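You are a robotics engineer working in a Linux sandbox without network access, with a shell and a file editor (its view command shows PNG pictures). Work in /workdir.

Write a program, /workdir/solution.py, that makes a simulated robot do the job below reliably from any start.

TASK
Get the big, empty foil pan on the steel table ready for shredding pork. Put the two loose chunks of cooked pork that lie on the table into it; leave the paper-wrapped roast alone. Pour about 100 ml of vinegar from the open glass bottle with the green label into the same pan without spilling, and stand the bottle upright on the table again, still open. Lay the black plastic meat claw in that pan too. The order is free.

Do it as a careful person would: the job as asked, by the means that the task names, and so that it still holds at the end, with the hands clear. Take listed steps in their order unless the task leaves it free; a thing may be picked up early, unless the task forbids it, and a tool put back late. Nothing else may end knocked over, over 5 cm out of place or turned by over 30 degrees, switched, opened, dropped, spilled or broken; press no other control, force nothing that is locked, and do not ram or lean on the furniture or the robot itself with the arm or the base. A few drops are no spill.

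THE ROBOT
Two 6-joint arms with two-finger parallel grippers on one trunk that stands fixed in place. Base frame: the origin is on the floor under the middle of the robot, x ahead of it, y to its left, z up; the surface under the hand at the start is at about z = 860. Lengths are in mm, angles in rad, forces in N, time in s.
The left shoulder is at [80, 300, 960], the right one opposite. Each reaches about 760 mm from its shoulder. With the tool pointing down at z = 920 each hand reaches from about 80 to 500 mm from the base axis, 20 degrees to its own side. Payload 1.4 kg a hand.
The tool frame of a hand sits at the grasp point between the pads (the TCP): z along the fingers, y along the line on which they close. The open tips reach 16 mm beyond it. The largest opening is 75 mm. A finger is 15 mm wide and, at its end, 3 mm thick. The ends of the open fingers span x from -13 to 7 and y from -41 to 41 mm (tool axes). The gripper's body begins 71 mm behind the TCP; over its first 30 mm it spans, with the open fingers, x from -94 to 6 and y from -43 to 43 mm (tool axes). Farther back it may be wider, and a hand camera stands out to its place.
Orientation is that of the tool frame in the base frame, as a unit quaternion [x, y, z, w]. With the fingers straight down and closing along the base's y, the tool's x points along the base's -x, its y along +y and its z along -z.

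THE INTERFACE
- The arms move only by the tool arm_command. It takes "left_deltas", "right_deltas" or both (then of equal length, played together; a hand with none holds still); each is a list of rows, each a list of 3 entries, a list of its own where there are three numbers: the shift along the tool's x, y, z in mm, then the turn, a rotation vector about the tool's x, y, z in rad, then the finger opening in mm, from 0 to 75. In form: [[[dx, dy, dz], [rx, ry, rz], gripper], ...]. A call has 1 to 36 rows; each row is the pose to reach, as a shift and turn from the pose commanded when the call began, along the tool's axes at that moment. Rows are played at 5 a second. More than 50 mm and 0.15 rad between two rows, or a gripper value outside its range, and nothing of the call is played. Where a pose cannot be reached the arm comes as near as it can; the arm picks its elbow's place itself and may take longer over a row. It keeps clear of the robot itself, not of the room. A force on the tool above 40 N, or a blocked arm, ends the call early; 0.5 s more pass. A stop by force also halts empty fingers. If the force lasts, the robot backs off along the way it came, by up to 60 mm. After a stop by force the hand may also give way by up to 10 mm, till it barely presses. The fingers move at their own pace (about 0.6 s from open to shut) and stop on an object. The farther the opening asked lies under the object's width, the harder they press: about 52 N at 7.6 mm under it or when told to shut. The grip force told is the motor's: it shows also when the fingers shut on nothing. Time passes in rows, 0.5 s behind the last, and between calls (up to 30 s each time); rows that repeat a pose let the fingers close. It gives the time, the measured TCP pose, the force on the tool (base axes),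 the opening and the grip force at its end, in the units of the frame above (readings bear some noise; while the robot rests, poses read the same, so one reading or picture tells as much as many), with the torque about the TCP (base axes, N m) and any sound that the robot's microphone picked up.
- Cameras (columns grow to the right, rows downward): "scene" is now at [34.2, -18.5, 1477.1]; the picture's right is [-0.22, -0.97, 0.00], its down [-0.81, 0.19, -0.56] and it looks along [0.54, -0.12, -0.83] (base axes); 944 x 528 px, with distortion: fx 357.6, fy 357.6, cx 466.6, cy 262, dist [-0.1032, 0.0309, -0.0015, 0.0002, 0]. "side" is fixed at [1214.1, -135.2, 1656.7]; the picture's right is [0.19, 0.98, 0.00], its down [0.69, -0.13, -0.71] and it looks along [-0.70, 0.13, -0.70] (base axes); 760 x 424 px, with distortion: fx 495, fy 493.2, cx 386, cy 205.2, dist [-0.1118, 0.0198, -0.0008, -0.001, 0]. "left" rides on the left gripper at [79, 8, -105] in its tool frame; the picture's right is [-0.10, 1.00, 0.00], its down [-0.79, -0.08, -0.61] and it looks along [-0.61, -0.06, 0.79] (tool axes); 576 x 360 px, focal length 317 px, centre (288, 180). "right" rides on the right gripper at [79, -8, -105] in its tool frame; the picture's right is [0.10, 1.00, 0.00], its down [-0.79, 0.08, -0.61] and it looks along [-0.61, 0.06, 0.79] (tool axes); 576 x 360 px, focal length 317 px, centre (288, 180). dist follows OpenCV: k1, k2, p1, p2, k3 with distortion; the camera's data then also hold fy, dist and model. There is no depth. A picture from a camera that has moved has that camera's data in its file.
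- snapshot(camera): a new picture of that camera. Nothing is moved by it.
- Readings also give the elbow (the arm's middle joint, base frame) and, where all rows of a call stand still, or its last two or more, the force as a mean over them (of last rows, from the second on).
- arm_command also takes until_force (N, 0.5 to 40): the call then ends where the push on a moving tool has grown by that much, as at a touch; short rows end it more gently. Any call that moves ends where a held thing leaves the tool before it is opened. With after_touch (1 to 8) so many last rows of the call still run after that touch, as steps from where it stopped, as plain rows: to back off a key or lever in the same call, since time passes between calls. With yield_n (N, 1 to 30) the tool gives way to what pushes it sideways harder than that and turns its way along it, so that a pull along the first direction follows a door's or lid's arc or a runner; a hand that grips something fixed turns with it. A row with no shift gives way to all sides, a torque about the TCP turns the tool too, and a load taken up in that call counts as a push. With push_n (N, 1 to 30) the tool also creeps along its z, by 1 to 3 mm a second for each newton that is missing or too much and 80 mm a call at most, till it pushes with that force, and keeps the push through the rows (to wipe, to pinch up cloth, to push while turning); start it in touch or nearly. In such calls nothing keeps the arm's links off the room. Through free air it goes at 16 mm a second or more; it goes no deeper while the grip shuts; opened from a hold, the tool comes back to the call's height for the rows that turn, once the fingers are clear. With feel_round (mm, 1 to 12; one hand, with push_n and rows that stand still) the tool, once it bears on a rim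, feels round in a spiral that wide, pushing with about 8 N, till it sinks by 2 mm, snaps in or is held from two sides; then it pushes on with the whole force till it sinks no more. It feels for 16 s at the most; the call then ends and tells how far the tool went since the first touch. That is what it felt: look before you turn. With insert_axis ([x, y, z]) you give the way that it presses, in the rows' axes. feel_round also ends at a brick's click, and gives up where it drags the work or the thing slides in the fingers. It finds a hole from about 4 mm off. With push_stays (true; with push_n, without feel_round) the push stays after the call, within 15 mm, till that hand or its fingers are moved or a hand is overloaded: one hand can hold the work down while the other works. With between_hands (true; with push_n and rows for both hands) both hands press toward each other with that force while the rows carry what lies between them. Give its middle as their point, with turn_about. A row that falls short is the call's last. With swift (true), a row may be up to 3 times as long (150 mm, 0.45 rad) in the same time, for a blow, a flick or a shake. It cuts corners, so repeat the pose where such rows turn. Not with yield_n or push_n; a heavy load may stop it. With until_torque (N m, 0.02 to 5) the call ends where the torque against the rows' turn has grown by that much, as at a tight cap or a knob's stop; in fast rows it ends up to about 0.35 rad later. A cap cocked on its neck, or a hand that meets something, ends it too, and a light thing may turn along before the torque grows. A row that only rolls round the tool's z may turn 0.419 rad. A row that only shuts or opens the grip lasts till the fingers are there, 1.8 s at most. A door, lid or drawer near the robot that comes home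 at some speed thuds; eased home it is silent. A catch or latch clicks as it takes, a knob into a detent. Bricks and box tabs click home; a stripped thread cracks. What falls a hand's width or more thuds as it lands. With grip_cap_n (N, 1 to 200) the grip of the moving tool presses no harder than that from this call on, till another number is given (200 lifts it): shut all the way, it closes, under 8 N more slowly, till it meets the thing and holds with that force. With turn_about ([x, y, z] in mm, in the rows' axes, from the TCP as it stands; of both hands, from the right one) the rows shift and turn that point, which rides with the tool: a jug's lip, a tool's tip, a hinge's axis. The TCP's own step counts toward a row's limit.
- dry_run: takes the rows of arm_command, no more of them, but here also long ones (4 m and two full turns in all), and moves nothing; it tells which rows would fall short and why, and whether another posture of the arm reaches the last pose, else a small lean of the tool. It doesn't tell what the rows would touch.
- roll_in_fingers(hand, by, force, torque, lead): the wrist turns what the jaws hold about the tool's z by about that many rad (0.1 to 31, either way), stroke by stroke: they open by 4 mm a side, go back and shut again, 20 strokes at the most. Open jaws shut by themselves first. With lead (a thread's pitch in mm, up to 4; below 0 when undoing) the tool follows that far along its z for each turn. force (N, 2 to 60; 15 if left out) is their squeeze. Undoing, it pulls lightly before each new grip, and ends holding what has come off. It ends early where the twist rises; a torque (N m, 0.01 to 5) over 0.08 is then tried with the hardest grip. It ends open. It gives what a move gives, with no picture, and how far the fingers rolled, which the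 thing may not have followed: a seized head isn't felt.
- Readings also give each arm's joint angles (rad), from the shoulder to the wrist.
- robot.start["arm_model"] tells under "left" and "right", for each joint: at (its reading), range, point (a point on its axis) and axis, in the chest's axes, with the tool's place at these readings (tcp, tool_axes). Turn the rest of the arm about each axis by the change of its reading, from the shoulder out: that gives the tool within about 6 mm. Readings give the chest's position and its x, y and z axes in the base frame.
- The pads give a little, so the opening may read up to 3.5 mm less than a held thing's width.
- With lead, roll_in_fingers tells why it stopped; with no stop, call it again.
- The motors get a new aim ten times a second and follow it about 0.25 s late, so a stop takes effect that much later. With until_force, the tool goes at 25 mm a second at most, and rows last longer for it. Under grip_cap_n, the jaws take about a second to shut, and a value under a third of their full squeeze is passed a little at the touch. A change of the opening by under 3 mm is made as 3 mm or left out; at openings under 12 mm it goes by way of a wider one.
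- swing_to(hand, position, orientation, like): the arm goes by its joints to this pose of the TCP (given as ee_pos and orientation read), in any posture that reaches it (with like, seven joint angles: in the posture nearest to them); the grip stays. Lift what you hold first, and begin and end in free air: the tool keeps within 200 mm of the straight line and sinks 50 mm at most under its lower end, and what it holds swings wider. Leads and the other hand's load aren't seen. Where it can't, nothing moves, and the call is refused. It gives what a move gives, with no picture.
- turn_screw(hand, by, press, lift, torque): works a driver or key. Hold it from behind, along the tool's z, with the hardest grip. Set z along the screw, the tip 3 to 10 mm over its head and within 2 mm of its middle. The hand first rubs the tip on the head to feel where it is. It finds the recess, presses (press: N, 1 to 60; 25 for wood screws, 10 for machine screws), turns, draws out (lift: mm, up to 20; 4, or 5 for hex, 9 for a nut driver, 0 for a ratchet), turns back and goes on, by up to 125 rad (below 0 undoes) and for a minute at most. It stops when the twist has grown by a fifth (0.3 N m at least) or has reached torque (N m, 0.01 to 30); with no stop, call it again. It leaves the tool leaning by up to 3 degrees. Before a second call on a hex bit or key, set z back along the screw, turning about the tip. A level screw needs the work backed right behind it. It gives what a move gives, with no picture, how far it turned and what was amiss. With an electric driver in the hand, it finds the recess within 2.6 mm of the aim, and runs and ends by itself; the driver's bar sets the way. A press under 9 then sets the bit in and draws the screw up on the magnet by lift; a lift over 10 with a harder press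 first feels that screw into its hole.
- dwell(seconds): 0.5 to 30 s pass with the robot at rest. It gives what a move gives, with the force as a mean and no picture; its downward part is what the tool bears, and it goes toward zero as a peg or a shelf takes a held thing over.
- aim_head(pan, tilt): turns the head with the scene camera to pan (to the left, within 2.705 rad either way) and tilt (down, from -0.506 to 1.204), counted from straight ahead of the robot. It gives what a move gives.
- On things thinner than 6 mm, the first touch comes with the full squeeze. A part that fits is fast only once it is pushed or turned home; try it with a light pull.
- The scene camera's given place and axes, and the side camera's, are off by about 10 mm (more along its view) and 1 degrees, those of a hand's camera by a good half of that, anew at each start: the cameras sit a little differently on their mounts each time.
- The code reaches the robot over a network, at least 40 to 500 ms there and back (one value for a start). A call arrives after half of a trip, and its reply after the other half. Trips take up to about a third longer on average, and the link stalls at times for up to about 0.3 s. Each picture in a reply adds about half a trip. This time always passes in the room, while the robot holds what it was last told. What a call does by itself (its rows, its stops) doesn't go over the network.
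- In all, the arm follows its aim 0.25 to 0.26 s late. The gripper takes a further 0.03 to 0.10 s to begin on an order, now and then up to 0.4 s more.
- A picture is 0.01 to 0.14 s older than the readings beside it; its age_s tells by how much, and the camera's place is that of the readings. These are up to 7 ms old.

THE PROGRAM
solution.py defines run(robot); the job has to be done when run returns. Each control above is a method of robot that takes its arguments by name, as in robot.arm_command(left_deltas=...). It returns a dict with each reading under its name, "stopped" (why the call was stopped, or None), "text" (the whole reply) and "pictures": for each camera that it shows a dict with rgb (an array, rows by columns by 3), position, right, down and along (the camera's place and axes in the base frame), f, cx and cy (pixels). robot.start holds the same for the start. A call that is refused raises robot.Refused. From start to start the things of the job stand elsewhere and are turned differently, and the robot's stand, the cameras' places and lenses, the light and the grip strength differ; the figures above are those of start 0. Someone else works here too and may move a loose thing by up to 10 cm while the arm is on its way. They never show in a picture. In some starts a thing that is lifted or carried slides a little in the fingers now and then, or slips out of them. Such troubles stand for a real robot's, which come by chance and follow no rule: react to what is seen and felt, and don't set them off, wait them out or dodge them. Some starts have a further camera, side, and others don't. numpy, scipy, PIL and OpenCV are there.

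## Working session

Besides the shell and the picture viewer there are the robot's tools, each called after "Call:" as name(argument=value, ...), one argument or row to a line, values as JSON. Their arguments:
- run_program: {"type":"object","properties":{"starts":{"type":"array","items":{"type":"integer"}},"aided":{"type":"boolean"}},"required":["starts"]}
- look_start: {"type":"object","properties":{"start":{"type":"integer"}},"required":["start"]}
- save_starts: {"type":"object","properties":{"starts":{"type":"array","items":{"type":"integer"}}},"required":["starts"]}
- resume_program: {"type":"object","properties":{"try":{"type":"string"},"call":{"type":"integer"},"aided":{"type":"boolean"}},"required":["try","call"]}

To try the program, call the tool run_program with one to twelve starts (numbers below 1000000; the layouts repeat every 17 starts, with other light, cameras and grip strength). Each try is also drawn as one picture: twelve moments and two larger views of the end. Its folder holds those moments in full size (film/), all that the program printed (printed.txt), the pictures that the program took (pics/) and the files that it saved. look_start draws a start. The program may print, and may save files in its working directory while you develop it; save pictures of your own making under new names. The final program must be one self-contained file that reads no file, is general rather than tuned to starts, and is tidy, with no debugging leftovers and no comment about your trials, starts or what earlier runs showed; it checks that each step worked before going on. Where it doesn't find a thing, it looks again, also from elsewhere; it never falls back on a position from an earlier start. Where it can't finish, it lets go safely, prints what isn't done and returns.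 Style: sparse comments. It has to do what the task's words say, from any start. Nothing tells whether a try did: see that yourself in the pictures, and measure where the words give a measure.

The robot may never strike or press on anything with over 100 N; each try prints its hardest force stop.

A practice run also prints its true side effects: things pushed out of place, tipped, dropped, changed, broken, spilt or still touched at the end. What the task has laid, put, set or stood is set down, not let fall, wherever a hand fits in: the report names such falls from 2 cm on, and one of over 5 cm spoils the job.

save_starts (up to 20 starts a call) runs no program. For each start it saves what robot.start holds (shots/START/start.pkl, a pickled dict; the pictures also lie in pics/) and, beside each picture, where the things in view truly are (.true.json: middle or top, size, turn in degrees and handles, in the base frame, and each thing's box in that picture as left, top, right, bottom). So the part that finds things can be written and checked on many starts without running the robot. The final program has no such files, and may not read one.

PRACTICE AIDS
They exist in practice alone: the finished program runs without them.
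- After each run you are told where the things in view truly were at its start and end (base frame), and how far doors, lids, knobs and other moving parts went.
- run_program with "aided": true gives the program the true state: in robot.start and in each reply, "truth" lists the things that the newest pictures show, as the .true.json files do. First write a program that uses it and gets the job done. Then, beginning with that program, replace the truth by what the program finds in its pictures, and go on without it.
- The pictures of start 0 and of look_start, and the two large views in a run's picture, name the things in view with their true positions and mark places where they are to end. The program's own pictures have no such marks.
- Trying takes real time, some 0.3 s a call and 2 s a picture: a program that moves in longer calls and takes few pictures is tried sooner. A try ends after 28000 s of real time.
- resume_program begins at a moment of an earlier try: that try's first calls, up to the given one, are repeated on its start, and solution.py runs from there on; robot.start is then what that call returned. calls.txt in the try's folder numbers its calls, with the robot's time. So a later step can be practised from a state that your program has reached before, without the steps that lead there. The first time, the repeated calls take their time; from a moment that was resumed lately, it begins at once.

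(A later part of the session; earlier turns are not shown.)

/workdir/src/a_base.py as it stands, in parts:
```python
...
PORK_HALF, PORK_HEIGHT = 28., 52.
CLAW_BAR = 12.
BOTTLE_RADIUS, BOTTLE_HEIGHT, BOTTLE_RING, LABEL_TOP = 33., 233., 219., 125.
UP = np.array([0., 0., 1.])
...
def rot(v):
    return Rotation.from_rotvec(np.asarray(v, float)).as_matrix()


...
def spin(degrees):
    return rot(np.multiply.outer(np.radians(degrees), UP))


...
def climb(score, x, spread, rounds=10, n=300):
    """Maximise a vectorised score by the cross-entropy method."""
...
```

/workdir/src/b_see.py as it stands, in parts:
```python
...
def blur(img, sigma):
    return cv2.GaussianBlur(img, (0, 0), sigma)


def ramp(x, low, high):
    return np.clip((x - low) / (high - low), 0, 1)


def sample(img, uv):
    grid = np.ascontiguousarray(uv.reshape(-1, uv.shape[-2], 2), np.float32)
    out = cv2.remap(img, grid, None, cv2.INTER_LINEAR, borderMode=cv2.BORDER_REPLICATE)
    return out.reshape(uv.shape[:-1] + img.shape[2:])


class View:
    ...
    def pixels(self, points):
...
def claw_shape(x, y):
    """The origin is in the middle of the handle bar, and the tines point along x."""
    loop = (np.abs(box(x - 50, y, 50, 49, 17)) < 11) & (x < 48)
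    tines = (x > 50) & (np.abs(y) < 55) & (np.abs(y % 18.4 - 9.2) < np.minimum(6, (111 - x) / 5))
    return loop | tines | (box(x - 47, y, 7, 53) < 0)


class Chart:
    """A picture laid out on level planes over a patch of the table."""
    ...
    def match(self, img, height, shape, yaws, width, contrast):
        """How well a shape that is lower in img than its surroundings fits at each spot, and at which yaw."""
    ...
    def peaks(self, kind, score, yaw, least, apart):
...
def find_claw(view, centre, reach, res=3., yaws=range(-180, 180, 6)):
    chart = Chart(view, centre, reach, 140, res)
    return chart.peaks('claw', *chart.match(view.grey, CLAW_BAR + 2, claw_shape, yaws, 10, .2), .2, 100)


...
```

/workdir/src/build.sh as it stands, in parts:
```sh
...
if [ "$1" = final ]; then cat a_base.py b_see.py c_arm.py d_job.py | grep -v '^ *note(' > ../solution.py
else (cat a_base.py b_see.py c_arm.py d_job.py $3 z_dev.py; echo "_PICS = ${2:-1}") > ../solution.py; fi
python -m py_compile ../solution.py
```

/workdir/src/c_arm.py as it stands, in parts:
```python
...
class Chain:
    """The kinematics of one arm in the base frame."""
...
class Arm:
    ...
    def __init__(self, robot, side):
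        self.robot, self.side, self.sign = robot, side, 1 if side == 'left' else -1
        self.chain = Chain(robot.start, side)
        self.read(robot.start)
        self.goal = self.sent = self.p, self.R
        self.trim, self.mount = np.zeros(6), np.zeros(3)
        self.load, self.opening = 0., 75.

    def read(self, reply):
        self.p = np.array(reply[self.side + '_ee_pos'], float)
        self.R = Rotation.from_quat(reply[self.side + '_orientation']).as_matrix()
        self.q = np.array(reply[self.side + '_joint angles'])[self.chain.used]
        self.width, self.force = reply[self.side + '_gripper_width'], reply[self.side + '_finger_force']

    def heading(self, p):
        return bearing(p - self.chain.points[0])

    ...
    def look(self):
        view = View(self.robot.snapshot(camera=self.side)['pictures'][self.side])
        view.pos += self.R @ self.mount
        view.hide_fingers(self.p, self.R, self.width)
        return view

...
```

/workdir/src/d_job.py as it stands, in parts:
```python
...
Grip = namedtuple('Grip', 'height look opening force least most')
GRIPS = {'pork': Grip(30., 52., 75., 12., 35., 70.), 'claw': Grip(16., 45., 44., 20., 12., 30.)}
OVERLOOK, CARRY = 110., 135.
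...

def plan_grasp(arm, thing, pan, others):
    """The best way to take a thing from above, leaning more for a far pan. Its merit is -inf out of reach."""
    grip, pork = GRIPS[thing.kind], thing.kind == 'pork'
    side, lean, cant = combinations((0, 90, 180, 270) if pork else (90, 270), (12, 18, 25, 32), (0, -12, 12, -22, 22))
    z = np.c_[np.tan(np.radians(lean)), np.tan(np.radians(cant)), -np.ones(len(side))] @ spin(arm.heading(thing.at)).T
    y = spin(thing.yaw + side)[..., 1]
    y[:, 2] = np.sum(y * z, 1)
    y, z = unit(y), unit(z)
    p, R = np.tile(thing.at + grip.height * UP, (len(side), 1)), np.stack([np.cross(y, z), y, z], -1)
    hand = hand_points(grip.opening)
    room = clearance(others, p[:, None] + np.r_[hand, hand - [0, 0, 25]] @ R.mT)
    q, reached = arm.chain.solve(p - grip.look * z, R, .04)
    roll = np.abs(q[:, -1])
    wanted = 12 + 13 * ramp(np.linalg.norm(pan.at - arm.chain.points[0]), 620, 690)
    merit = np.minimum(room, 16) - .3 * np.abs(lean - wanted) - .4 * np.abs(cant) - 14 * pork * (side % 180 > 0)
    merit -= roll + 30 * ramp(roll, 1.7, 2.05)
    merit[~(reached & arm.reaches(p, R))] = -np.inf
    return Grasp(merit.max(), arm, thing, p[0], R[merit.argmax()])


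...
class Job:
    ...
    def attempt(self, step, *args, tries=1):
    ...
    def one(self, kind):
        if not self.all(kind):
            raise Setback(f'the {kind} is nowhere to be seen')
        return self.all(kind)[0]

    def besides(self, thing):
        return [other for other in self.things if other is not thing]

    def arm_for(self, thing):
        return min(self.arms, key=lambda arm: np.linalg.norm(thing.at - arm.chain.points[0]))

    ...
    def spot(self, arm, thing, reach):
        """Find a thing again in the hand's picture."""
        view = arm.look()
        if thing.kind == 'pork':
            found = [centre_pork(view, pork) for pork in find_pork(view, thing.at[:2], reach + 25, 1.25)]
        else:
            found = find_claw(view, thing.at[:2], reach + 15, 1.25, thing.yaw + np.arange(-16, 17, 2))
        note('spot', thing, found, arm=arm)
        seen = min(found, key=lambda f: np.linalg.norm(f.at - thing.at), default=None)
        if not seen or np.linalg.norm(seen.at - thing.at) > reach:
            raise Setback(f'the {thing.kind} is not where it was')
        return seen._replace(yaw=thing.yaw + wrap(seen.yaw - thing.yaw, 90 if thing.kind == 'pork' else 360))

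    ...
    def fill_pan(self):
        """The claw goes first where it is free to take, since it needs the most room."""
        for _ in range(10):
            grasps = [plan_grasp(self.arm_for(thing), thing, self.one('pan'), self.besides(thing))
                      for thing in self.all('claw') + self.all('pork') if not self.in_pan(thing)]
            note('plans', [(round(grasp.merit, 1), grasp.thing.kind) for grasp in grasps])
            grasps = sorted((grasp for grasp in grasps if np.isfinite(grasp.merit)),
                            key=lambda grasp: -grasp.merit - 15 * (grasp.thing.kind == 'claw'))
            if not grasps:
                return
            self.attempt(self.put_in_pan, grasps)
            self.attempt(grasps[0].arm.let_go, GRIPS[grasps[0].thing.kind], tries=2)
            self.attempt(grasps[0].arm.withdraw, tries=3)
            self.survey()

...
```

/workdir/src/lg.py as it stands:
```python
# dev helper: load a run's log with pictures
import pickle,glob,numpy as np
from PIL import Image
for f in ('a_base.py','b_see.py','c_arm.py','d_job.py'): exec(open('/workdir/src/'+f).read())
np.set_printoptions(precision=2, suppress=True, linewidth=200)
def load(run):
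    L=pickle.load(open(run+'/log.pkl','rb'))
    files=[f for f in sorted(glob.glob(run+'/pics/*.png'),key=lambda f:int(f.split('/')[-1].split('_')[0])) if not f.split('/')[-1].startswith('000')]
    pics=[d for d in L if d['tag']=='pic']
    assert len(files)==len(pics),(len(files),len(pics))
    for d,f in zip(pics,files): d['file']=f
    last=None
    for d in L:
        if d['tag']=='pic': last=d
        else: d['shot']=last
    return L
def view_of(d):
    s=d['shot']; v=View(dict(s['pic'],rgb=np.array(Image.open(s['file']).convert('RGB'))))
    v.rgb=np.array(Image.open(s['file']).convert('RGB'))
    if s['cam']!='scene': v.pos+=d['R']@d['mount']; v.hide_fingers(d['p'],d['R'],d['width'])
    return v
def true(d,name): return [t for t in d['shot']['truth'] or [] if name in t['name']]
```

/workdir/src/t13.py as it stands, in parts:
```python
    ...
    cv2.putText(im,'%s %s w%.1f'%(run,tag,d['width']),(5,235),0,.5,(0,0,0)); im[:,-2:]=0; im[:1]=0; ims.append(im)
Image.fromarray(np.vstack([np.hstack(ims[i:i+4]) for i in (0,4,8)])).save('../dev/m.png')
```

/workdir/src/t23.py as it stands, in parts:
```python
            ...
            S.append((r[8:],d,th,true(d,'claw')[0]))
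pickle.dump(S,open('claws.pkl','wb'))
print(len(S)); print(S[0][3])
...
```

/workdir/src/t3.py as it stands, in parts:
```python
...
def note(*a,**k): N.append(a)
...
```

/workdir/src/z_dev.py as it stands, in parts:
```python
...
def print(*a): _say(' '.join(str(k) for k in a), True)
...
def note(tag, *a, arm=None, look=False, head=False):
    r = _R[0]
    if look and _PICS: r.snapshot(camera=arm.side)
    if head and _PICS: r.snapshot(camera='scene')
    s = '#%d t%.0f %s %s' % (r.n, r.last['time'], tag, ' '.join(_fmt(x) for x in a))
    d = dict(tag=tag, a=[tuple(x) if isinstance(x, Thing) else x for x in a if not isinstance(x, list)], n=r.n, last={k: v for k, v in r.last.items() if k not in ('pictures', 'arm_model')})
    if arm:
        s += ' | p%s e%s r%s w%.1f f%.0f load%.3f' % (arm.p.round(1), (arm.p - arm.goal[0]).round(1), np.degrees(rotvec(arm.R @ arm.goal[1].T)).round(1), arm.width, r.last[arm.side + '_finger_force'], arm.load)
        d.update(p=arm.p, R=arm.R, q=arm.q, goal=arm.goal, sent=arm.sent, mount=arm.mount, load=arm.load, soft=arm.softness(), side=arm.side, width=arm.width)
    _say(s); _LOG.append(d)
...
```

View /workdir/dev/m.png

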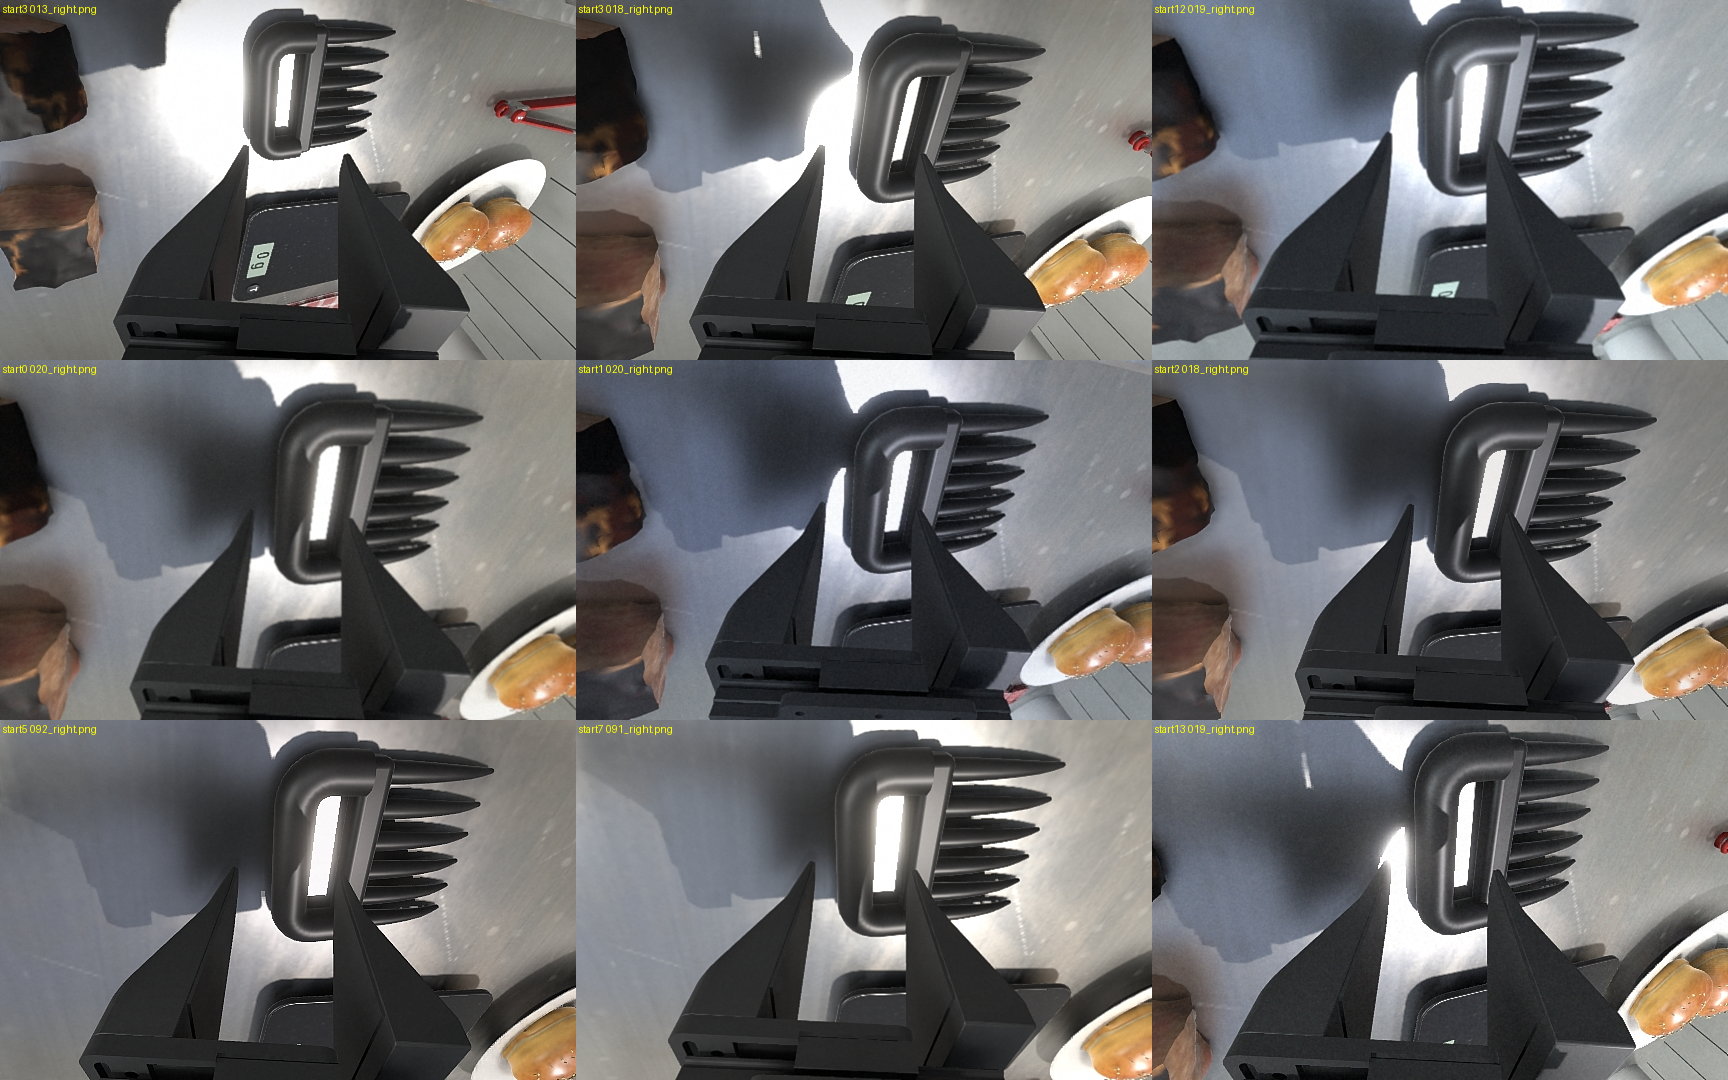

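```bash
cd /workdir/src && cat > t24.py <<'EOF'
exec(open('lg.py').read())
S=pickle.load(open('claws.pkl','rb'))
tiles=[]
for i in (39,40,34,28,31,37,5,8,22,0,27,43):
    r,d,th,t=S[i]; v=view_of(d)
    ch=Chart(v,th[1][:2],40,140,1.25)
    sc,yw=ch.match(v.grey,CLAW_BAR+2,claw_shape,th[2]+np.arange(-16,17,2),10,.2)
    f=ch.peaks('claw',sc,yw,-0.5,100)[0]
    x,y=np.meshgrid(np.arange(-40,130,.4),np.arange(-85,85,.4))
    P=f.at+np.dstack([x,y,0*x+14])@spin(f.yaw).T
    im=sample(v.rgb,v.pixels(P)).copy()
    im=(255*(im/255.)**.7).astype(np.uint8)
    m=claw_shape(x,y).astype(np.uint8); e=cv2.morphologyEx(m,cv2.MORPH_GRADIENT,np.ones((2,2)))>0
    im[e]=(255,0,0)
    cv2.putText(im,'%s %.2f'%(r,f.score),(3,14),0,.5,(255,255,0),1)
    tiles.append(im); print(r,d['n'],f.at[:2]-t['handles'][0][:2],f.yaw-t['yaw'],f.score)
Image.fromarray(np.vstack([np.hstack(tiles[i:i+4]) for i in (0,4,8)])).save('../dev/m.png')
EOF
python t24.py
```

```text
018_start3 11 [-10.75  10.  ] 0.0 0.30691882967948914
018_start3 16 [-8.25 10.  ] 0.0 0.18307766318321228
018_start12 16 [-7.25 14.  ] -2.0 0.3147924542427063
018_start0 16 [3.5  5.25] -4.0 0.38398677110671997
018_start1 16 [1.5  7.75] -6.0 0.40208885073661804
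018_start2 16 [5.75 2.25] -4.0 0.33482518792152405
014_start5 78 [-2.5   9.25] -4.0 0.31737983226776123
014_start7 77 [5.75 5.75] -4.0 0.4097045660018921
015_start13 15 [0.   9.75] -2.0 0.3459758162498474
014_start12 70 [-7.25 15.25] -4.0 0.35495996475219727
018_start0 11 [6.  6.5] -2.0 0.382046103477478
018_start9 10 [ 7.  10.5] -6.0 0.41598716378211975
```

View /workdir/dev/m.png

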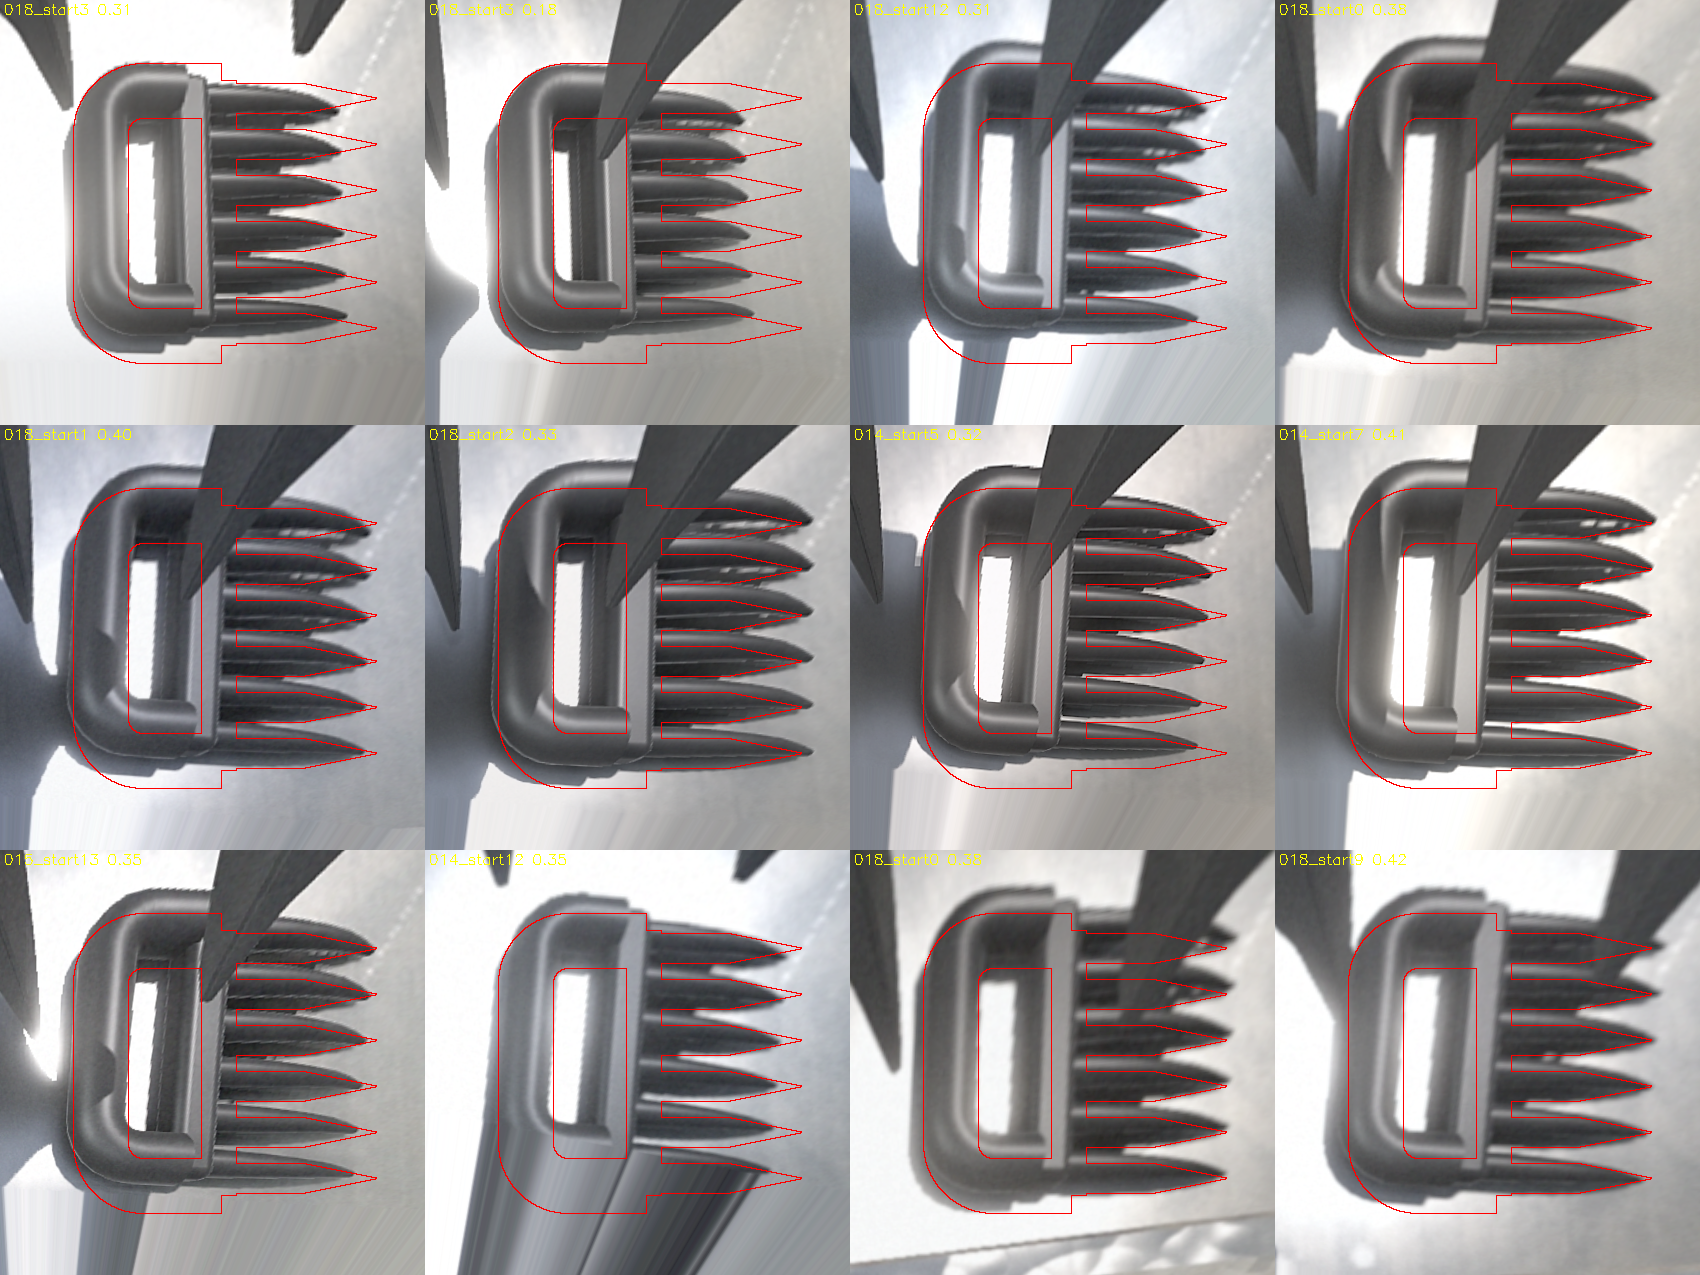

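```bash
cd /workdir/src && cat > t25.py <<'EOF'
exec(open('lg.py').read())
S=pickle.load(open('claws.pkl','rb'))
for r,d,th,t in S:
    v=view_of(d); out=[]
    ch=Chart(v,th[1][:2],60,140,1.25)
    for h in range(-22,35,4):
        sc,yw=ch.match(v.grey,h,claw_shape,th[2]+np.arange(-10,11,2),10,.2)
        f=ch.peaks('claw',sc,yw,-0.5,100)[0]; out.append((f.score,h,f))
    s,h,f=max(out,key=lambda o:o[0])
    print(r,d['n'],int(d['p'][2]),d['mount'].round(0),'h',h-14,'err',(f.at[:2]-t['handles'][0][:2]).round(0),f.yaw-t['yaw'],' '.join('%2.0f'%(100*o[0]) for o in out))
EOF
python t25.py
```

```text
014_start12 70 988 [-6. -0. -1.] h -8 err [-5. 12.] -4.0 29 30 30 31 35 37 39 39 38 35 33 30 27 25 23
014_start12 75 920 [-6. -0. -1.] h -8 err [-4.  8.] 0.0 25 26 27 29 30 35 39 39 36 30 25 20 16 16 16
014_start12 78 921 [-6. -0. -1.] h -12 err [-2.  5.] 0.0 25 26 28 30 31 36 40 39 35 30 25 20 15 15 16
014_start12 97 989 [-6. -0. -1.] h -12 err [-1.  4.] -1.0 39 40 41 42 43 44 46 45 44 40 36 32 28 24 21
014_start5 73 988 [-1. -0.  2.] h -4 err [-2.  6.] -2.0 36 37 37 38 39 40 41 43 44 42 40 40 36 33 28
014_start5 78 915 [-1. -0.  2.] h -8 err [0. 3.] -2.0 23 25 26 28 30 33 36 37 36 32 27 22 17 12 14
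014_start5 81 920 [-1. -0.  2.] h -8 err [0. 8.] -4.0 21 23 25 27 29 32 36 37 37 33 28 24 19 14 14
014_start7 74 986 [-0.  0. -3.] h 4 err [ 4. 10.] -4.0 32 33 35 36 38 40 42 43 44 47 48 47 45 43 40
014_start7 77 919 [-0.  0. -3.] h 0 err [6. 6.] -4.0 22 22 21 22 24 25 30 35 39 41 40 36 31 26 19
014_start7 79 919 [-0.  0. -3.] h 4 err [ 3. 10.] -6.0 21 21 20 21 23 25 29 34 38 40 41 36 31 26 19
014_start9 79 992 [-1. -1.  1.] h 4 err [ 6. 10.] -4.0 32 34 36 38 39 41 43 43 43 43 44 43 42 40 37
014_start9 82 920 [-1. -1.  1.] h 0 err [7. 9.] -6.0 20 20 21 23 26 28 31 35 39 41 39 37 31 26 19
014_start9 87 923 [-1. -1.  1.] h 0 err [ 4. 12.] -6.0 18 18 20 23 26 28 33 38 42 42 39 35 29 23 17
014_start9 112 987 [-1. -1.  1.] h 12 err [ 4. 10.] -2.0 36 38 39 40 41 42 42 41 41 43 44 45 45 43 40
015_start0 10 988 [ 5. -6. -3.] h 4 err [5. 8.] -2.0 31 32 32 33 34 35 36 37 38 39 41 40 39 37 35
015_start0 15 919 [ 5. -6. -3.] h 0 err [4. 6.] -4.0 24 24 24 25 27 29 31 34 37 38 36 31 28 21 15
015_start0 18 921 [ 5. -6. -3.] h 0 err [4. 8.] -4.0 27 27 26 25 26 29 31 33 35 39 38 35 30 25 19
015_start12 11 986 [-6. -0. -1.] h -12 err [-2.  8.] -2.0 30 31 32 33 36 39 40 40 38 36 32 29 25 22 20
015_start12 16 920 [-6. -0. -1.] h -8 err [-4.  6.] 0.0 25 26 28 29 30 34 38 39 36 30 25 20 16 16 16
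015_start12 20 919 [-6. -0. -1.] h -12 err [-2.  3.] 0.0 26 27 29 30 32 37 40 39 34 29 24 18 14 15 16
015_start12 26 987 [-6. -0. -1.] h -8 err [-6.  9.] -2.0 34 35 36 37 38 40 42 42 40 38 36 32 28 25 22
015_start13 10 987 [-5.  1.  5.] h 0 err [ 2. 11.] -2.0 29 31 32 34 36 37 38 41 43 44 43 41 39 35 30
015_start13 15 918 [-5.  1.  5.] h -4 err [2. 8.] -2.0 22 20 21 23 26 27 29 32 35 35 31 26 21 17 16
015_start13 19 920 [-5.  1.  5.] h 0 err [ 1. 10.] -2.0 23 21 22 24 26 28 29 31 34 34 32 26 22 18 16
015_start9 10 987 [-1. -1.  2.] h 4 err [4. 9.] -4.0 27 29 31 33 36 38 39 41 41 42 42 41 39 37 33
015_start9 15 918 [-1. -1.  2.] h 0 err [3. 9.] -6.0 26 25 25 24 25 28 30 32 34 38 38 35 29 23 17
015_start9 19 920 [-1. -1.  2.] h 4 err [ 2. 10.] -6.0 28 27 26 26 26 28 30 32 34 37 38 36 31 26 20
018_start0 11 985 [ 5. -6. -3.] h 4 err [5. 8.] -2.0 31 31 32 33 33 34 35 36 36 38 40 40 39 37 35
018_start0 16 915 [ 5. -6. -3.] h 0 err [4. 5.] -4.0 25 25 26 25 26 28 31 33 36 38 38 33 29 23 16
018_start0 20 921 [ 5. -6. -3.] h 0 err [4. 6.] -4.0 28 27 27 26 26 29 31 33 35 39 38 35 30 25 19
018_start1 11 987 [  7.  -4. -14.] h -4 err [2. 8.] -2.0 34 35 37 38 40 40 41 42 43 41 40 38 34 29 25
018_start1 16 918 [  7.  -4. -14.] h 0 err [2. 8.] -6.0 29 28 27 28 29 31 32 35 40 40 37 33 26 20 15
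018_start1 18 919 [  7.  -4. -14.] h 0 err [2. 4.] -4.0 29 28 27 28 30 31 33 35 40 40 37 33 26 20 15
018_start12 11 986 [-6. -0. -1.] h -8 err [-6. 12.] -4.0 30 31 32 33 35 38 39 39 38 35 31 28 25 23 21
018_start12 16 923 [-6. -0. -1.] h -8 err [-4.  6.] 0.0 26 27 29 30 31 34 38 40 37 31 26 22 18 16 17
018_start12 20 920 [-6. -0. -1.] h -12 err [-2.  3.] 0.0 26 27 29 30 32 36 40 38 34 29 24 19 15 15 16
018_start2 11 986 [ 2. -9. -6.] h 4 err [ 4. 12.] -4.0 31 32 33 35 36 36 37 37 39 40 41 40 39 35 30
018_start2 16 914 [ 2. -9. -6.] h 8 err [ 2. 11.] -8.0 25 25 25 25 24 24 26 28 30 33 36 36 32 27 19
018_start2 21 921 [ 2. -9. -6.] h 4 err [4. 8.] -8.0 25 25 25 24 23 25 27 29 30 34 36 36 30 24 17
018_start3 11 986 [ 0. -3. -3.] h -20 err [-4.  5.] -2.0 38 40 43 45 46 44 41 38 35 31 27 23 19 17 18
018_start3 16 917 [ 0. -3. -3.] h -20 err [-6.  1.] 0.0 32 34 37 39 40 37 31 26 23 18 16 15 16 17 17
018_start3 23 986 [ 0. -3. -3.] h -20 err [-4.  5.] -2.0 38 41 44 46 46 44 41 38 35 30 26 23 19 17 19
018_start3 28 917 [ 0. -3. -3.] h -20 err [-6.  0.] 0.0 32 35 37 39 40 37 30 26 23 18 16 15 16 17 16
018_start9 10 988 [-1. -1.  1.] h 4 err [4. 9.] -4.0 28 29 31 34 36 38 40 41 41 42 42 41 39 37 33
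018_start9 13 920 [-1. -1.  1.] h 4 err [ 2. 10.] -6.0 26 25 25 24 26 28 30 32 35 38 38 35 30 24 17
018_start9 18 920 [-1. -1.  1.] h 4 err [ 2. 10.] -6.0 26 26 25 24 25 27 29 31 32 37 38 36 31 25 19
```

```bash
cd /workdir && for r in 018_start12 018_start2 018_start0 018_start1 018_start9; do grep -m2 "down\|shut" runs/$r/notes.txt; done; cd src; cat > t26.py <<'EOF'
exec(open('lg.py').read())
S=pickle.load(open('claws.pkl','rb'))
def fit(view,claw,tilt=1):
    x,y=np.meshgrid(np.arange(-30,126,2.),np.arange(-78,79,2.))
    m=claw_shape(x,y).astype(np.float32); T=(m-blur(m,5)); keep=np.abs(T)>.12
    P=np.c_[x[keep],y[keep],0*x[keep]]; w=T[keep]/np.abs(T[keep]).sum()
    around=blur(view.grey*view.free,18)/(blur(view.free,18)+1e-4)
    E=np.tanh((around-view.grey)/.2)*view.free
    def score(X):
        R=rot(X[:,3:]*[tilt,tilt,1])@spin(claw.yaw)
        return sample(E,view.pixels(claw.at+14*UP+X[:,None,:3]+P@R.mT))@w
    return climb(score,np.zeros(6),[3,4,4,.05,.05,.03],16,300)
for r,d,th,t in S:
    if r[:3] not in('018','014'): continue
    v=view_of(d); out=[]
    ch=Chart(v,th[1][:2],60,140,1.25)
    for h in range(-14,27,8):
        sc,yw=ch.match(v.grey,h,claw_shape,th[2]+np.arange(-10,11,2),10,.2)
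        f=ch.peaks('claw',sc,yw,-0.5,100)[0]; out.append((f.score,h,f))
    s,h,f=max(out,key=lambda o:o[0]); f=f._replace(at=f.at+(h-14)*UP)
    X,sc=fit(v,f)
    print(r,d['n'],int(d['p'][2]),'h',h-14,'err',(f.at+X[:3]-np.r_[t['handles'][0][:2],860]).round(0),np.degrees(X[3:5]).round(0),round(f.yaw+np.degrees(X[5])-t['yaw']),round(s,2),round(sc,2))
EOF
time python t26.py
```

```text
#26 t30 down  | p[ 579.  -360.6  878.5] e[1.2 0.9 2.5] r[ 0.3 -0.3  0.2] w44.1 f0 load0.000
#28 t34 shut  | p[ 579.2 -361.8  876.6] e[ 1.5 -0.3  0.6] r[ 0.4 -0.3  0.1] w21.5 f16 load0.000
#27 t32 down  | p[ 605.5 -267.1  889.6] e[ 8.5  1.1 13.6] r[ 0.4 -2.   0.2] w44.0 f0 load0.000
#29 t35 shut  | p[ 603.7 -267.8  885. ] e[6.7 0.4 9. ] r[ 0.6 -1.4  0.1] w21.3 f16 load0.000
#26 t34 down  | p[ 583.6 -267.   883.6] e[-4.9 -0.5  7.6] r[0.1 0.9 0.1] w44.2 f0 load0.000
#28 t37 shut  | p[ 595.3 -267.1  882. ] e[ 6.8 -0.6  6. ] r[-0.  -1.7  0.2] w21.4 f17 load0.000
#22 t35 down  | p[ 587.1 -269.2  885.6] e[ 0.6 -0.2  9.6] r[ 0.2 -0.8  0.3] w44.0 f0 load0.000
#24 t38 shut  | p[ 590.1 -268.6  883. ] e[3.6 0.4 7. ] r[ 0.4 -1.4  0.4] w21.4 f18 load0.000
#22 t28 down  | p[ 586.9 -164.3  886.9] e[-2.6 -0.6 10.9] r[0.3 0.3 0.4] w44.2 f1 load0.000
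#24 t31 shut  | p[ 595.1 -162.3  884. ] e[5.6 1.4 8. ] r[ 0.6 -1.3  0.2] w21.4 f17 load0.000
014_start12 70 988 h -12 err [-5.  9. -7.] [ 1. -1.] -2 0.39 0.42
014_start12 75 920 h -12 err [-3.  7. -9.] [-2.  0.] 0 0.39 0.43
014_start12 78 921 h -12 err [-3.  6. -9.] [-0. -0.] 1 0.4 0.43
014_start12 97 989 h -12 err [-4.  7. -8.] [ 3. -2.] 0 0.46 0.49
014_start5 73 988 h -4 err [-3.  5. -2.] [ 2. -3.] 0 0.44 0.48
014_start5 78 915 h -12 err [  2.   3. -12.] [-6. -2.] -3 0.36 0.4
014_start5 81 920 h -4 err [-1.  9. -5.] [-1.  1.] -5 0.37 0.4
014_start7 74 986 h 4 err [ 2. 10.  6.] [ 4. -5.] -1 0.48 0.53
014_start7 77 919 h 4 err [4. 7. 2.] [-1. -0.] -5 0.4 0.44
014_start7 79 919 h 4 err [4. 9. 3.] [-2.  0.] -6 0.41 0.44
014_start9 79 992 h 4 err [ 5. 10.  6.] [ 4. -5.] -1 0.44 0.5
014_start9 82 920 h 4 err [ 5. 10.  2.] [-1. -0.] -6 0.39 0.44
014_start9 87 923 h -4 err [ 8. 10. -3.] [-3. -1.] -5 0.42 0.45
014_start9 112 987 h 12 err [ 4. 11.  9.] [ 5. -5.] -1 0.45 0.51
018_start0 11 985 h 4 err [3. 9. 5.] [ 1. -5.] 1 0.4 0.46
018_start0 16 915 h 4 err [2. 7. 0.] [-2. -1.] -4 0.38 0.41
018_start0 20 921 h 4 err [2. 7. 1.] [-1. -1.] -4 0.38 0.42
018_start1 11 987 h -4 err [ 0. 10. -2.] [ 5. -5.] 0 0.43 0.48
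018_start1 16 918 h -4 err [ 2.  5. -2.] [-0. -2.] -4 0.4 0.43
018_start1 18 919 h -4 err [ 2.  4. -2.] [-0. -2.] -4 0.4 0.43
018_start12 11 986 h -12 err [-6.  9. -7.] [ 2. -1.] -2 0.39 0.42
018_start12 16 923 h -12 err [-3.  7. -9.] [-2. -0.] -1 0.38 0.42
018_start12 20 920 h -12 err [ -4.   3. -10.] [-1. -0.] 1 0.4 0.43
018_start2 11 986 h 4 err [ 3. 12.  6.] [ 4. -4.] -1 0.41 0.47
018_start2 16 914 h 4 err [3. 7. 5.] [-1. -2.] -5 0.36 0.4
018_start2 21 921 h 4 err [3. 9. 6.] [-0. -0.] -7 0.36 0.39
018_start3 11 986 h -20 err [ -5.   5. -18.] [ 1. -2.] -1 0.46 0.49
018_start3 16 917 h -20 err [ -5.   1. -23.] [-6.  2.] -2 0.4 0.42
018_start3 23 986 h -20 err [ -5.   5. -19.] [ 1. -1.] -1 0.46 0.49
018_start3 28 917 h -20 err [ -5.   0. -23.] [-6.  1.] -2 0.4 0.42
018_start9 10 988 h 4 err [4. 9. 2.] [-0. -5.] -3 0.42 0.46
018_start9 13 920 h 4 err [2. 9. 1.] [-1. -1.] -5 0.38 0.42
018_start9 18 920 h 4 err [ 2. 10.  2.] [-2. -1.] -5 0.38 0.41
real	0m57.205s
user	1m35.184s
sys	0m5.374s
```

```bash
cd /workdir/src && cat t21.py; python t21.py; for r in 018_start0 018_start1 018_start2 018_start9 018_start12; do echo $r; grep " place \| release " ../runs/$r/notes.txt | cut -c1-150; python - <<EOF
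exec(open('lg.py').read())
L=load('../runs/$r'); d=[d for d in L if d['tag']=='survey'][-1]
print([(t['name'][:9],(t.get('handles') or [t['centre']])[0],t['yaw']) for t in d['shot']['truth'] if 'pork' in t['name'] or 'claw' in t['name'] or 'pan' in t['name']])
EOF
done
```

```text
exec(open('lg.py').read())
import sys
for r in sorted(glob.glob('../runs/01[458]_*')):
    L=load(r); s=''
    for d in L:
        if d['tag']=='full': s+='%s full %.0f:'%(r[8:],d['a'][0])
        if d['tag']=='tilted': t=true(d,'condiment'); tl=t[0]['tilt'] if t else -1
        if d['tag']=='sip': s+=' %.1f(%d)>%.0f'%(d['a'][0],tl,d['a'][2])
    print(s[:260])
014_start12 full 342: 82.5(76)>-2 85.5(79)>-2 88.5(82)>-1 91.5(84)>20 94.1(86)>48 95.7(88)>88 95.6(87)>90
014_start5 full 316: 83.4(79)>0 86.4(83)>1 89.4(85)>3 92.4(89)>62 93.3(89)>93 93.1(89)>100
014_start7 full 334: 82.8(79)>1 85.8(81)>1 88.8(85)>13 91.7(87)>59 92.8(88)>92 92.6(88)>103
014_start9 full 294: 84.2(77)>-3 87.2(79)>-4 90.2(82)>-2 93.2(85)>-3 96.2(88)>37 98.1(90)>89 97.9(90)>102
015_start0 full 297: 84.1(78)>0 87.1(81)>0 90.1(84)>-2 93.1(87)>32 95.2(89)>72 95.8(90)>93 95.7(89)>94 96.2(89)>91 97.0(89)>92 97.5(89)>95
015_start12 full 344: 82.4(76)>1 85.4(80)>2 88.4(82)>1 91.4(85)>30 93.6(86)>56 95.0(87)>83 95.2(88)>102
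015_start13 full 299: 84.0(77)>0 87.0(80)>1 90.0(83)>1 93.0(86)>14 95.9(89)>70 96.5(89)>94
015_start9 full 298: 84.1(78)>2 87.1(80)>2 90.1(84)>2 93.1(86)>22 95.6(89)>62 96.6(90)>92 96.5(90)>104
018_start0 full 301: 84.0(79)>3 87.0(82)>3 90.0(84)>4 93.0(87)>32 95.1(89)>74 95.6(90)>98
018_start1 full 316: 83.4(77)>0 86.4(79)>1 89.4(81)>0 92.4(85)>9 95.4(86)>29 97.7(88)>71 98.4(88)>76 99.4(89)>100
018_start12 full 346: 82.3(77)>2 85.3(80)>2 88.3(83)>2 91.3(85)>36 93.3(88)>82 93.5(88)>103
018_start2 full 340: 82.6(77)>-1 85.6(79)>0 88.6(82)>-1 91.6(85)>22 94.1(88)>82 94.2(88)>107
018_start3 full 353: 82.1(77)>2 85.1(79)>1 88.1(83)>1 91.1(86)>50 92.5(87)>88 92.5(87)>96
018_start9 full 295: 84.2(76)>-8 87.2(79)>-8 90.2(82)>-8 93.2(85)>-8018_start9 full 295: 84.0(78)>-6 87.0(80)>-6 90.0(83)>-8 93.0(86)>7 96.0(89)>44018_start9 full 295: 86.1(78)>57 88.0(80)>56 90.1(82)>58 91.9(84)>46 94.4(85)>56 95.9(87)>57 97.9(87)>57 100.0(89
018_start0
#8 t12 place 10.604 [claw(488,-2 y10 s0.40)]
#32 t43 place 52.288 [claw(572,-14 y6 s0.39) pork(476,-39 y3 s0.38) pork(488,58 y95 s0.41)]
#32 t43 release 0 0 0 [572.13 -14.12 882.  ]
#45 t68 place 16.932 [pork(484,22 y96 s0.38)]
#64 t94 place 34.822 [pork(472,-38 y3 s0.28) pork(483,58 y95 s0.42)]
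#64 t94 release 0 0 0 [471.72 -38.22 896.37]
#75 t114 place 18.239 [pork(483,58 y95 s0.42)]
#94 t139 place 18.374 [pork(483,58 y95 s0.52)]
#94 t139 release 0 0 0 [483.35  57.95 893.12]
[('piece of ', [488.0, -44.0, 889.0], 5.0), ('big foil ', [625.0, -10.0, 900.0], 0.0), ('piece of ', [482.0, 41.0, 891.0], 93.0), ('meat claw', [571.0, -24.0, 875.0], 6.0)]
018_start1
#8 t13 place 10.429 [claw(485,-15 y10 s0.45)]
#28 t45 place 46.494 [claw(569,-13 y6 s0.40) pork(474,-51 y4 s0.42) pork(484,45 y96 s0.43)]
#28 t45 release 0 0 0 [569.1 -13.3 883. ]
#40 t71 place 17.719 [pork(472,-48 y4 s0.42)]
#57 t98 place 39.409 [pork(472,-48 y2 s0.29) pork(471,48 y97 s0.44)]
#57 t98 release 0 0 0 [471.86 -48.13 898.05]
#68 t121 place 20.728 [pork(471,48 y97 s0.44)]
#86 t149 place 21.146 [pork(471,48 y95 s0.50)]
#86 t149 release 0 0 0 [470.78  48.05 894.32]
[('piece of ', [490.0, -52.0, 889.0], 4.0), ('big foil ', [629.0, -10.0, 900.0], 0.0), ('piece of ', [472.0, 44.0, 891.0], 95.0), ('meat claw', [569.0, -22.0, 875.0], 10.0)]
018_start2
#8 t11 place 10.328 [claw(478,-15 y11 s0.46)]
#33 t41 place 46.644 [claw(562,-15 y4 s0.34) pork(466,-51 y5 s0.39) pork(478,45 y98 s0.42)]
#33 t41 release 0 0 0 [561.89 -14.64 885.  ]
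#46 t64 place 17.869 [pork(465,-51 y5 s0.39)]
#68 t90 place 39.156 [pork(465,-51 y1 s0.30) pork(464,45 y99 s0.42)]
#68 t90 release 0 0 0 [464.79 -50.65 896.14]
#79 t108 place 21.283 [pork(464,45 y99 s0.41)]
#100 t133 place 23.608 [pork(464,45 y95 s0.46)]
#100 t133 release 0 0 0 [464.36  45.49 891.45]
[('piece of ', [476.0, -54.0, 889.0], 3.0), ('big foil ', [629.0, -10.0, 900.0], 0.0), ('piece of ', [465.0, 35.0, 891.0], 94.0), ('meat claw', [563.0, -20.0, 875.0], 7.0)]
018_start9
#8 t11 place 28.871 [claw(534,95 y28 s0.43)]
#28 t36 place 76.070 [claw(594,106 y23 s0.37) pork(486,156 y1 s0.43) pork(485,60 y-1 s0.39)]
#28 t36 release 0 0 0 [593.79 106.42 889.84]
#41 t62 place 19.743 [pork(487,72 y-5 s0.42)]
#64 t88 place 42.985 [pork(488,156 y-2 s0.45) pork(487,60 y-1 s0.39)]
#64 t88 release 0 0 0 [487.59 155.97 900.94]
#76 t111 place 20.035 [pork(486,61 y-1 s0.39)]
#94 t134 place 21.176 [pork(486,61 y-4 s0.22)]
#94 t134 release 0 0 0 [486.44  61.07 899.66]
[('piece of ', [501.0, 56.0, 889.0], 2.0), ('big foil ', [632.0, 92.0, 900.0], 0.0), ('piece of ', [485.0, 145.0, 891.0], 4.0), ('meat claw', [605.0, 101.0, 875.0], 24.0)]
018_start12
#8 t11 place 9.684 [claw(489,-116 y-2 s0.38)]
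#32 t39 place 36.923 [claw(585,-127 y7 s0.29) pork(502,-164 y10 s0.43) pork(489,-68 y82 s0.42)]
#32 t39 release 0 0 0 [ 585.28 -127.19  876.6 ]
#43 t60 place 9.436 [pork(498,-152 y12 s0.42)]
#62 t83 place 25.199 [pork(486,-164 y9 s0.31) pork(485,-68 y82 s0.42)]
#62 t83 release 0 0 0 [ 486.13 -163.85  886.8 ]
#73 t102 place 12.901 [pork(485,-80 y103 s0.42)]
#95 t128 place 12.779 [pork(485,-80 y101 s0.52)]
#95 t128 release 0 0 0 [485.21 -79.9  886.9 ]
[('piece of ', [503.0, -159.0, 889.0], 9.0), ('big foil ', [626.0, -110.0, 900.0], 0.0), ('piece of ', [482.0, -77.0, 891.0], 100.0), ('meat claw', [585.0, -138.0, 875.0], 6.0)]
```

```bash
cd /workdir/src && cp b_see.py ../dev/b_see_v6.py && cp c_arm.py ../dev/c_arm_v4.py && cp d_job.py ../dev/d_job_v5.py && python - <<'EOF'
import re
def sub(f,a,b,n=1):
    s=open(f).read(); assert s.count(a)==n,(f,a,s.count(a)); open(f,'w').write(s.replace(a,b))
sub('a_base.py','CLAW_BAR = 12.','CLAW_BAR = 10.')
sub('b_see.py','''    return chart.peaks('claw', *chart.match(view.grey, CLAW_BAR + 2, claw_shape, yaws, 10, .2), .2, 100)
''','''    return chart.peaks('claw', *chart.match(view.grey, CLAW_BAR, claw_shape, yaws, 10, .2), .2, 100)


def height_error(view, claw, reach):
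    """How much higher a hand camera is than it reads, from the claw's apparent size."""
    chart, errors = Chart(view, claw.at[:2], reach + 30, 140, 2), np.arange(-28, 29, 2.)
    fits = [chart.match(view.grey, CLAW_BAR - error, claw_shape, claw.yaw + np.arange(-12, 13, 3), 10, .2)[0].max()
            for error in errors]
    note('height', errors[np.argmax(fits)], max(fits))
    return errors[np.argmax(fits)] if max(fits) > .3 else 0.
''')
sub('c_arm.py','''        self.chain = Chain(robot.start, side)
        self.read(robot.start)
''','''        self.chain, self.offset = Chain(robot.start, side), np.zeros(3)
        self.read(robot.start)
''')
sub('c_arm.py',"self.p = np.array(reply[self.side + '_ee_pos'], float)","self.p = reply[self.side + '_ee_pos'] + self.offset")
sub('c_arm.py','''    def heading(self, p):
''','''    def correct(self, error):
        """Take the arm to be so much higher than it was thought to be."""
        shift = np.clip(self.offset + error * UP, -30, 30) - self.offset
        self.offset, self.p = self.offset + shift, self.p + shift
        self.chain.points, self.chain.tcp = self.chain.points + shift, self.chain.tcp + shift
        self.goal, self.sent = [(p + shift, R) for p, R in (self.goal, self.sent)]
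        return shift

    def heading(self, p):
''')
sub('c_arm.py','view.pos += self.R @ self.mount','view.pos += self.R @ self.mount + self.offset')
sub('d_job.py','''        else:
            found = find_claw(view''','''        else:
            view.pos += arm.correct(height_error(view, thing, reach))
            found = find_claw(view''')
sub('d_job.py',"'claw': Grip(16., 45., 44., 20., 12., 30.)","'claw': Grip(19., 45., 44., 20., 12., 30.)")
sub('d_job.py','''def plan_grasp(arm, thing, pan, others):
    """The best way to take a thing from above, leaning more for a far pan. Its merit is -inf out of reach."""''','''def plan_grasp(arm, thing, pan, others, failures):
    """The best way to take a thing from above, leaning more for a far pan. Failures vary the choice."""''')
sub('d_job.py','''    merit -= roll + 30 * ramp(roll, 1.7, 2.05)
''','''    merit -= roll + 30 * ramp(roll, 1.7, 2.05) + failures * np.random.default_rng(failures).uniform(3, 8, len(side))
''')
sub('d_job.py','''        for _ in range(10):
            grasps = [plan_grasp(self.arm_for(thing), thing, self.one('pan'), self.besides(thing))
''','''        failures = {'claw': 0, 'pork': 0}
        for _ in range(12):
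            grasps = [plan_grasp(self.arm_for(thing), thing, self.one('pan'), self.besides(thing), failures[thing.kind])
''')
sub('d_job.py','''            self.attempt(self.put_in_pan, grasps)
            self.attempt(grasps[0].arm.let_go, GRIPS[grasps[0].thing.kind], tries=2)
            self.attempt(grasps[0].arm.withdraw, tries=3)
''','''            arm, kind = grasps[0].arm, grasps[0].thing.kind
            failures[kind] = 0 if self.attempt(self.put_in_pan, grasps) else failures[kind] + 1
            self.attempt(arm.let_go, GRIPS[kind], tries=2)
            self.attempt(arm.withdraw, tries=3)
''')
sub('z_dev.py',"mount=arm.mount,","mount=arm.mount, offset=arm.offset,")
sub('lg.py',"v.pos+=d['R']@d['mount'];","v.pos+=d['R']@d['mount']+d.get('offset',0);")
EOF
grep -n "plan_grasp" t3.py; sed -n '/def pour/,/def lift_and_pour/p' d_job.py
```

```text
18:    gs=[plan_grasp(Ra,th,J.things[0],[o for o in J.things if o is not th]) for th in J.all('claw')+J.all('pork') if not J.in_pan(th)]
    def pour(self, arm, p, R):
        """Pour in sips, a little steeper each time, and measure with the bottle upright in between."""
        upright = p + 220 * UP, R
        arm.route(upright, pace=.5, rest=3)
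        amount = self.level(arm)
        if np.isnan(amount):
            measure, full, roll = self.weight, self.weight(arm) + self.poured, 80.
        else:
            self.full = self.full or amount + self.poured
            measure, full, roll = self.level, self.full, 84 - (amount - 300) / ML_PER_DEGREE
            self.poured = full - amount
        note('full', full, arm=arm)
        for _ in range(20):
            if self.poured > DOSE - 6:
                return
            self.check_seat(arm)
            self.attempt(self.tip, arm, p, R, roll)
            arm.route(upright, rest=3)
            arm.check(BOTTLE)
            sip = full - measure(arm) - self.poured
            if np.isnan(sip):
                raise Setback('the level of the vinegar is out of sight')
            self.poured += sip
            arm.load -= sip / 1000
            note('sip', roll, sip, self.poured, arm=arm)
            sip = max(sip, 0)
            roll += min(3, (excess(.8 * max(DOSE - self.poured, 0)) - excess(sip) + sip) / ML_PER_DEGREE)

    def lift_and_pour(self, arm, p, R):
```

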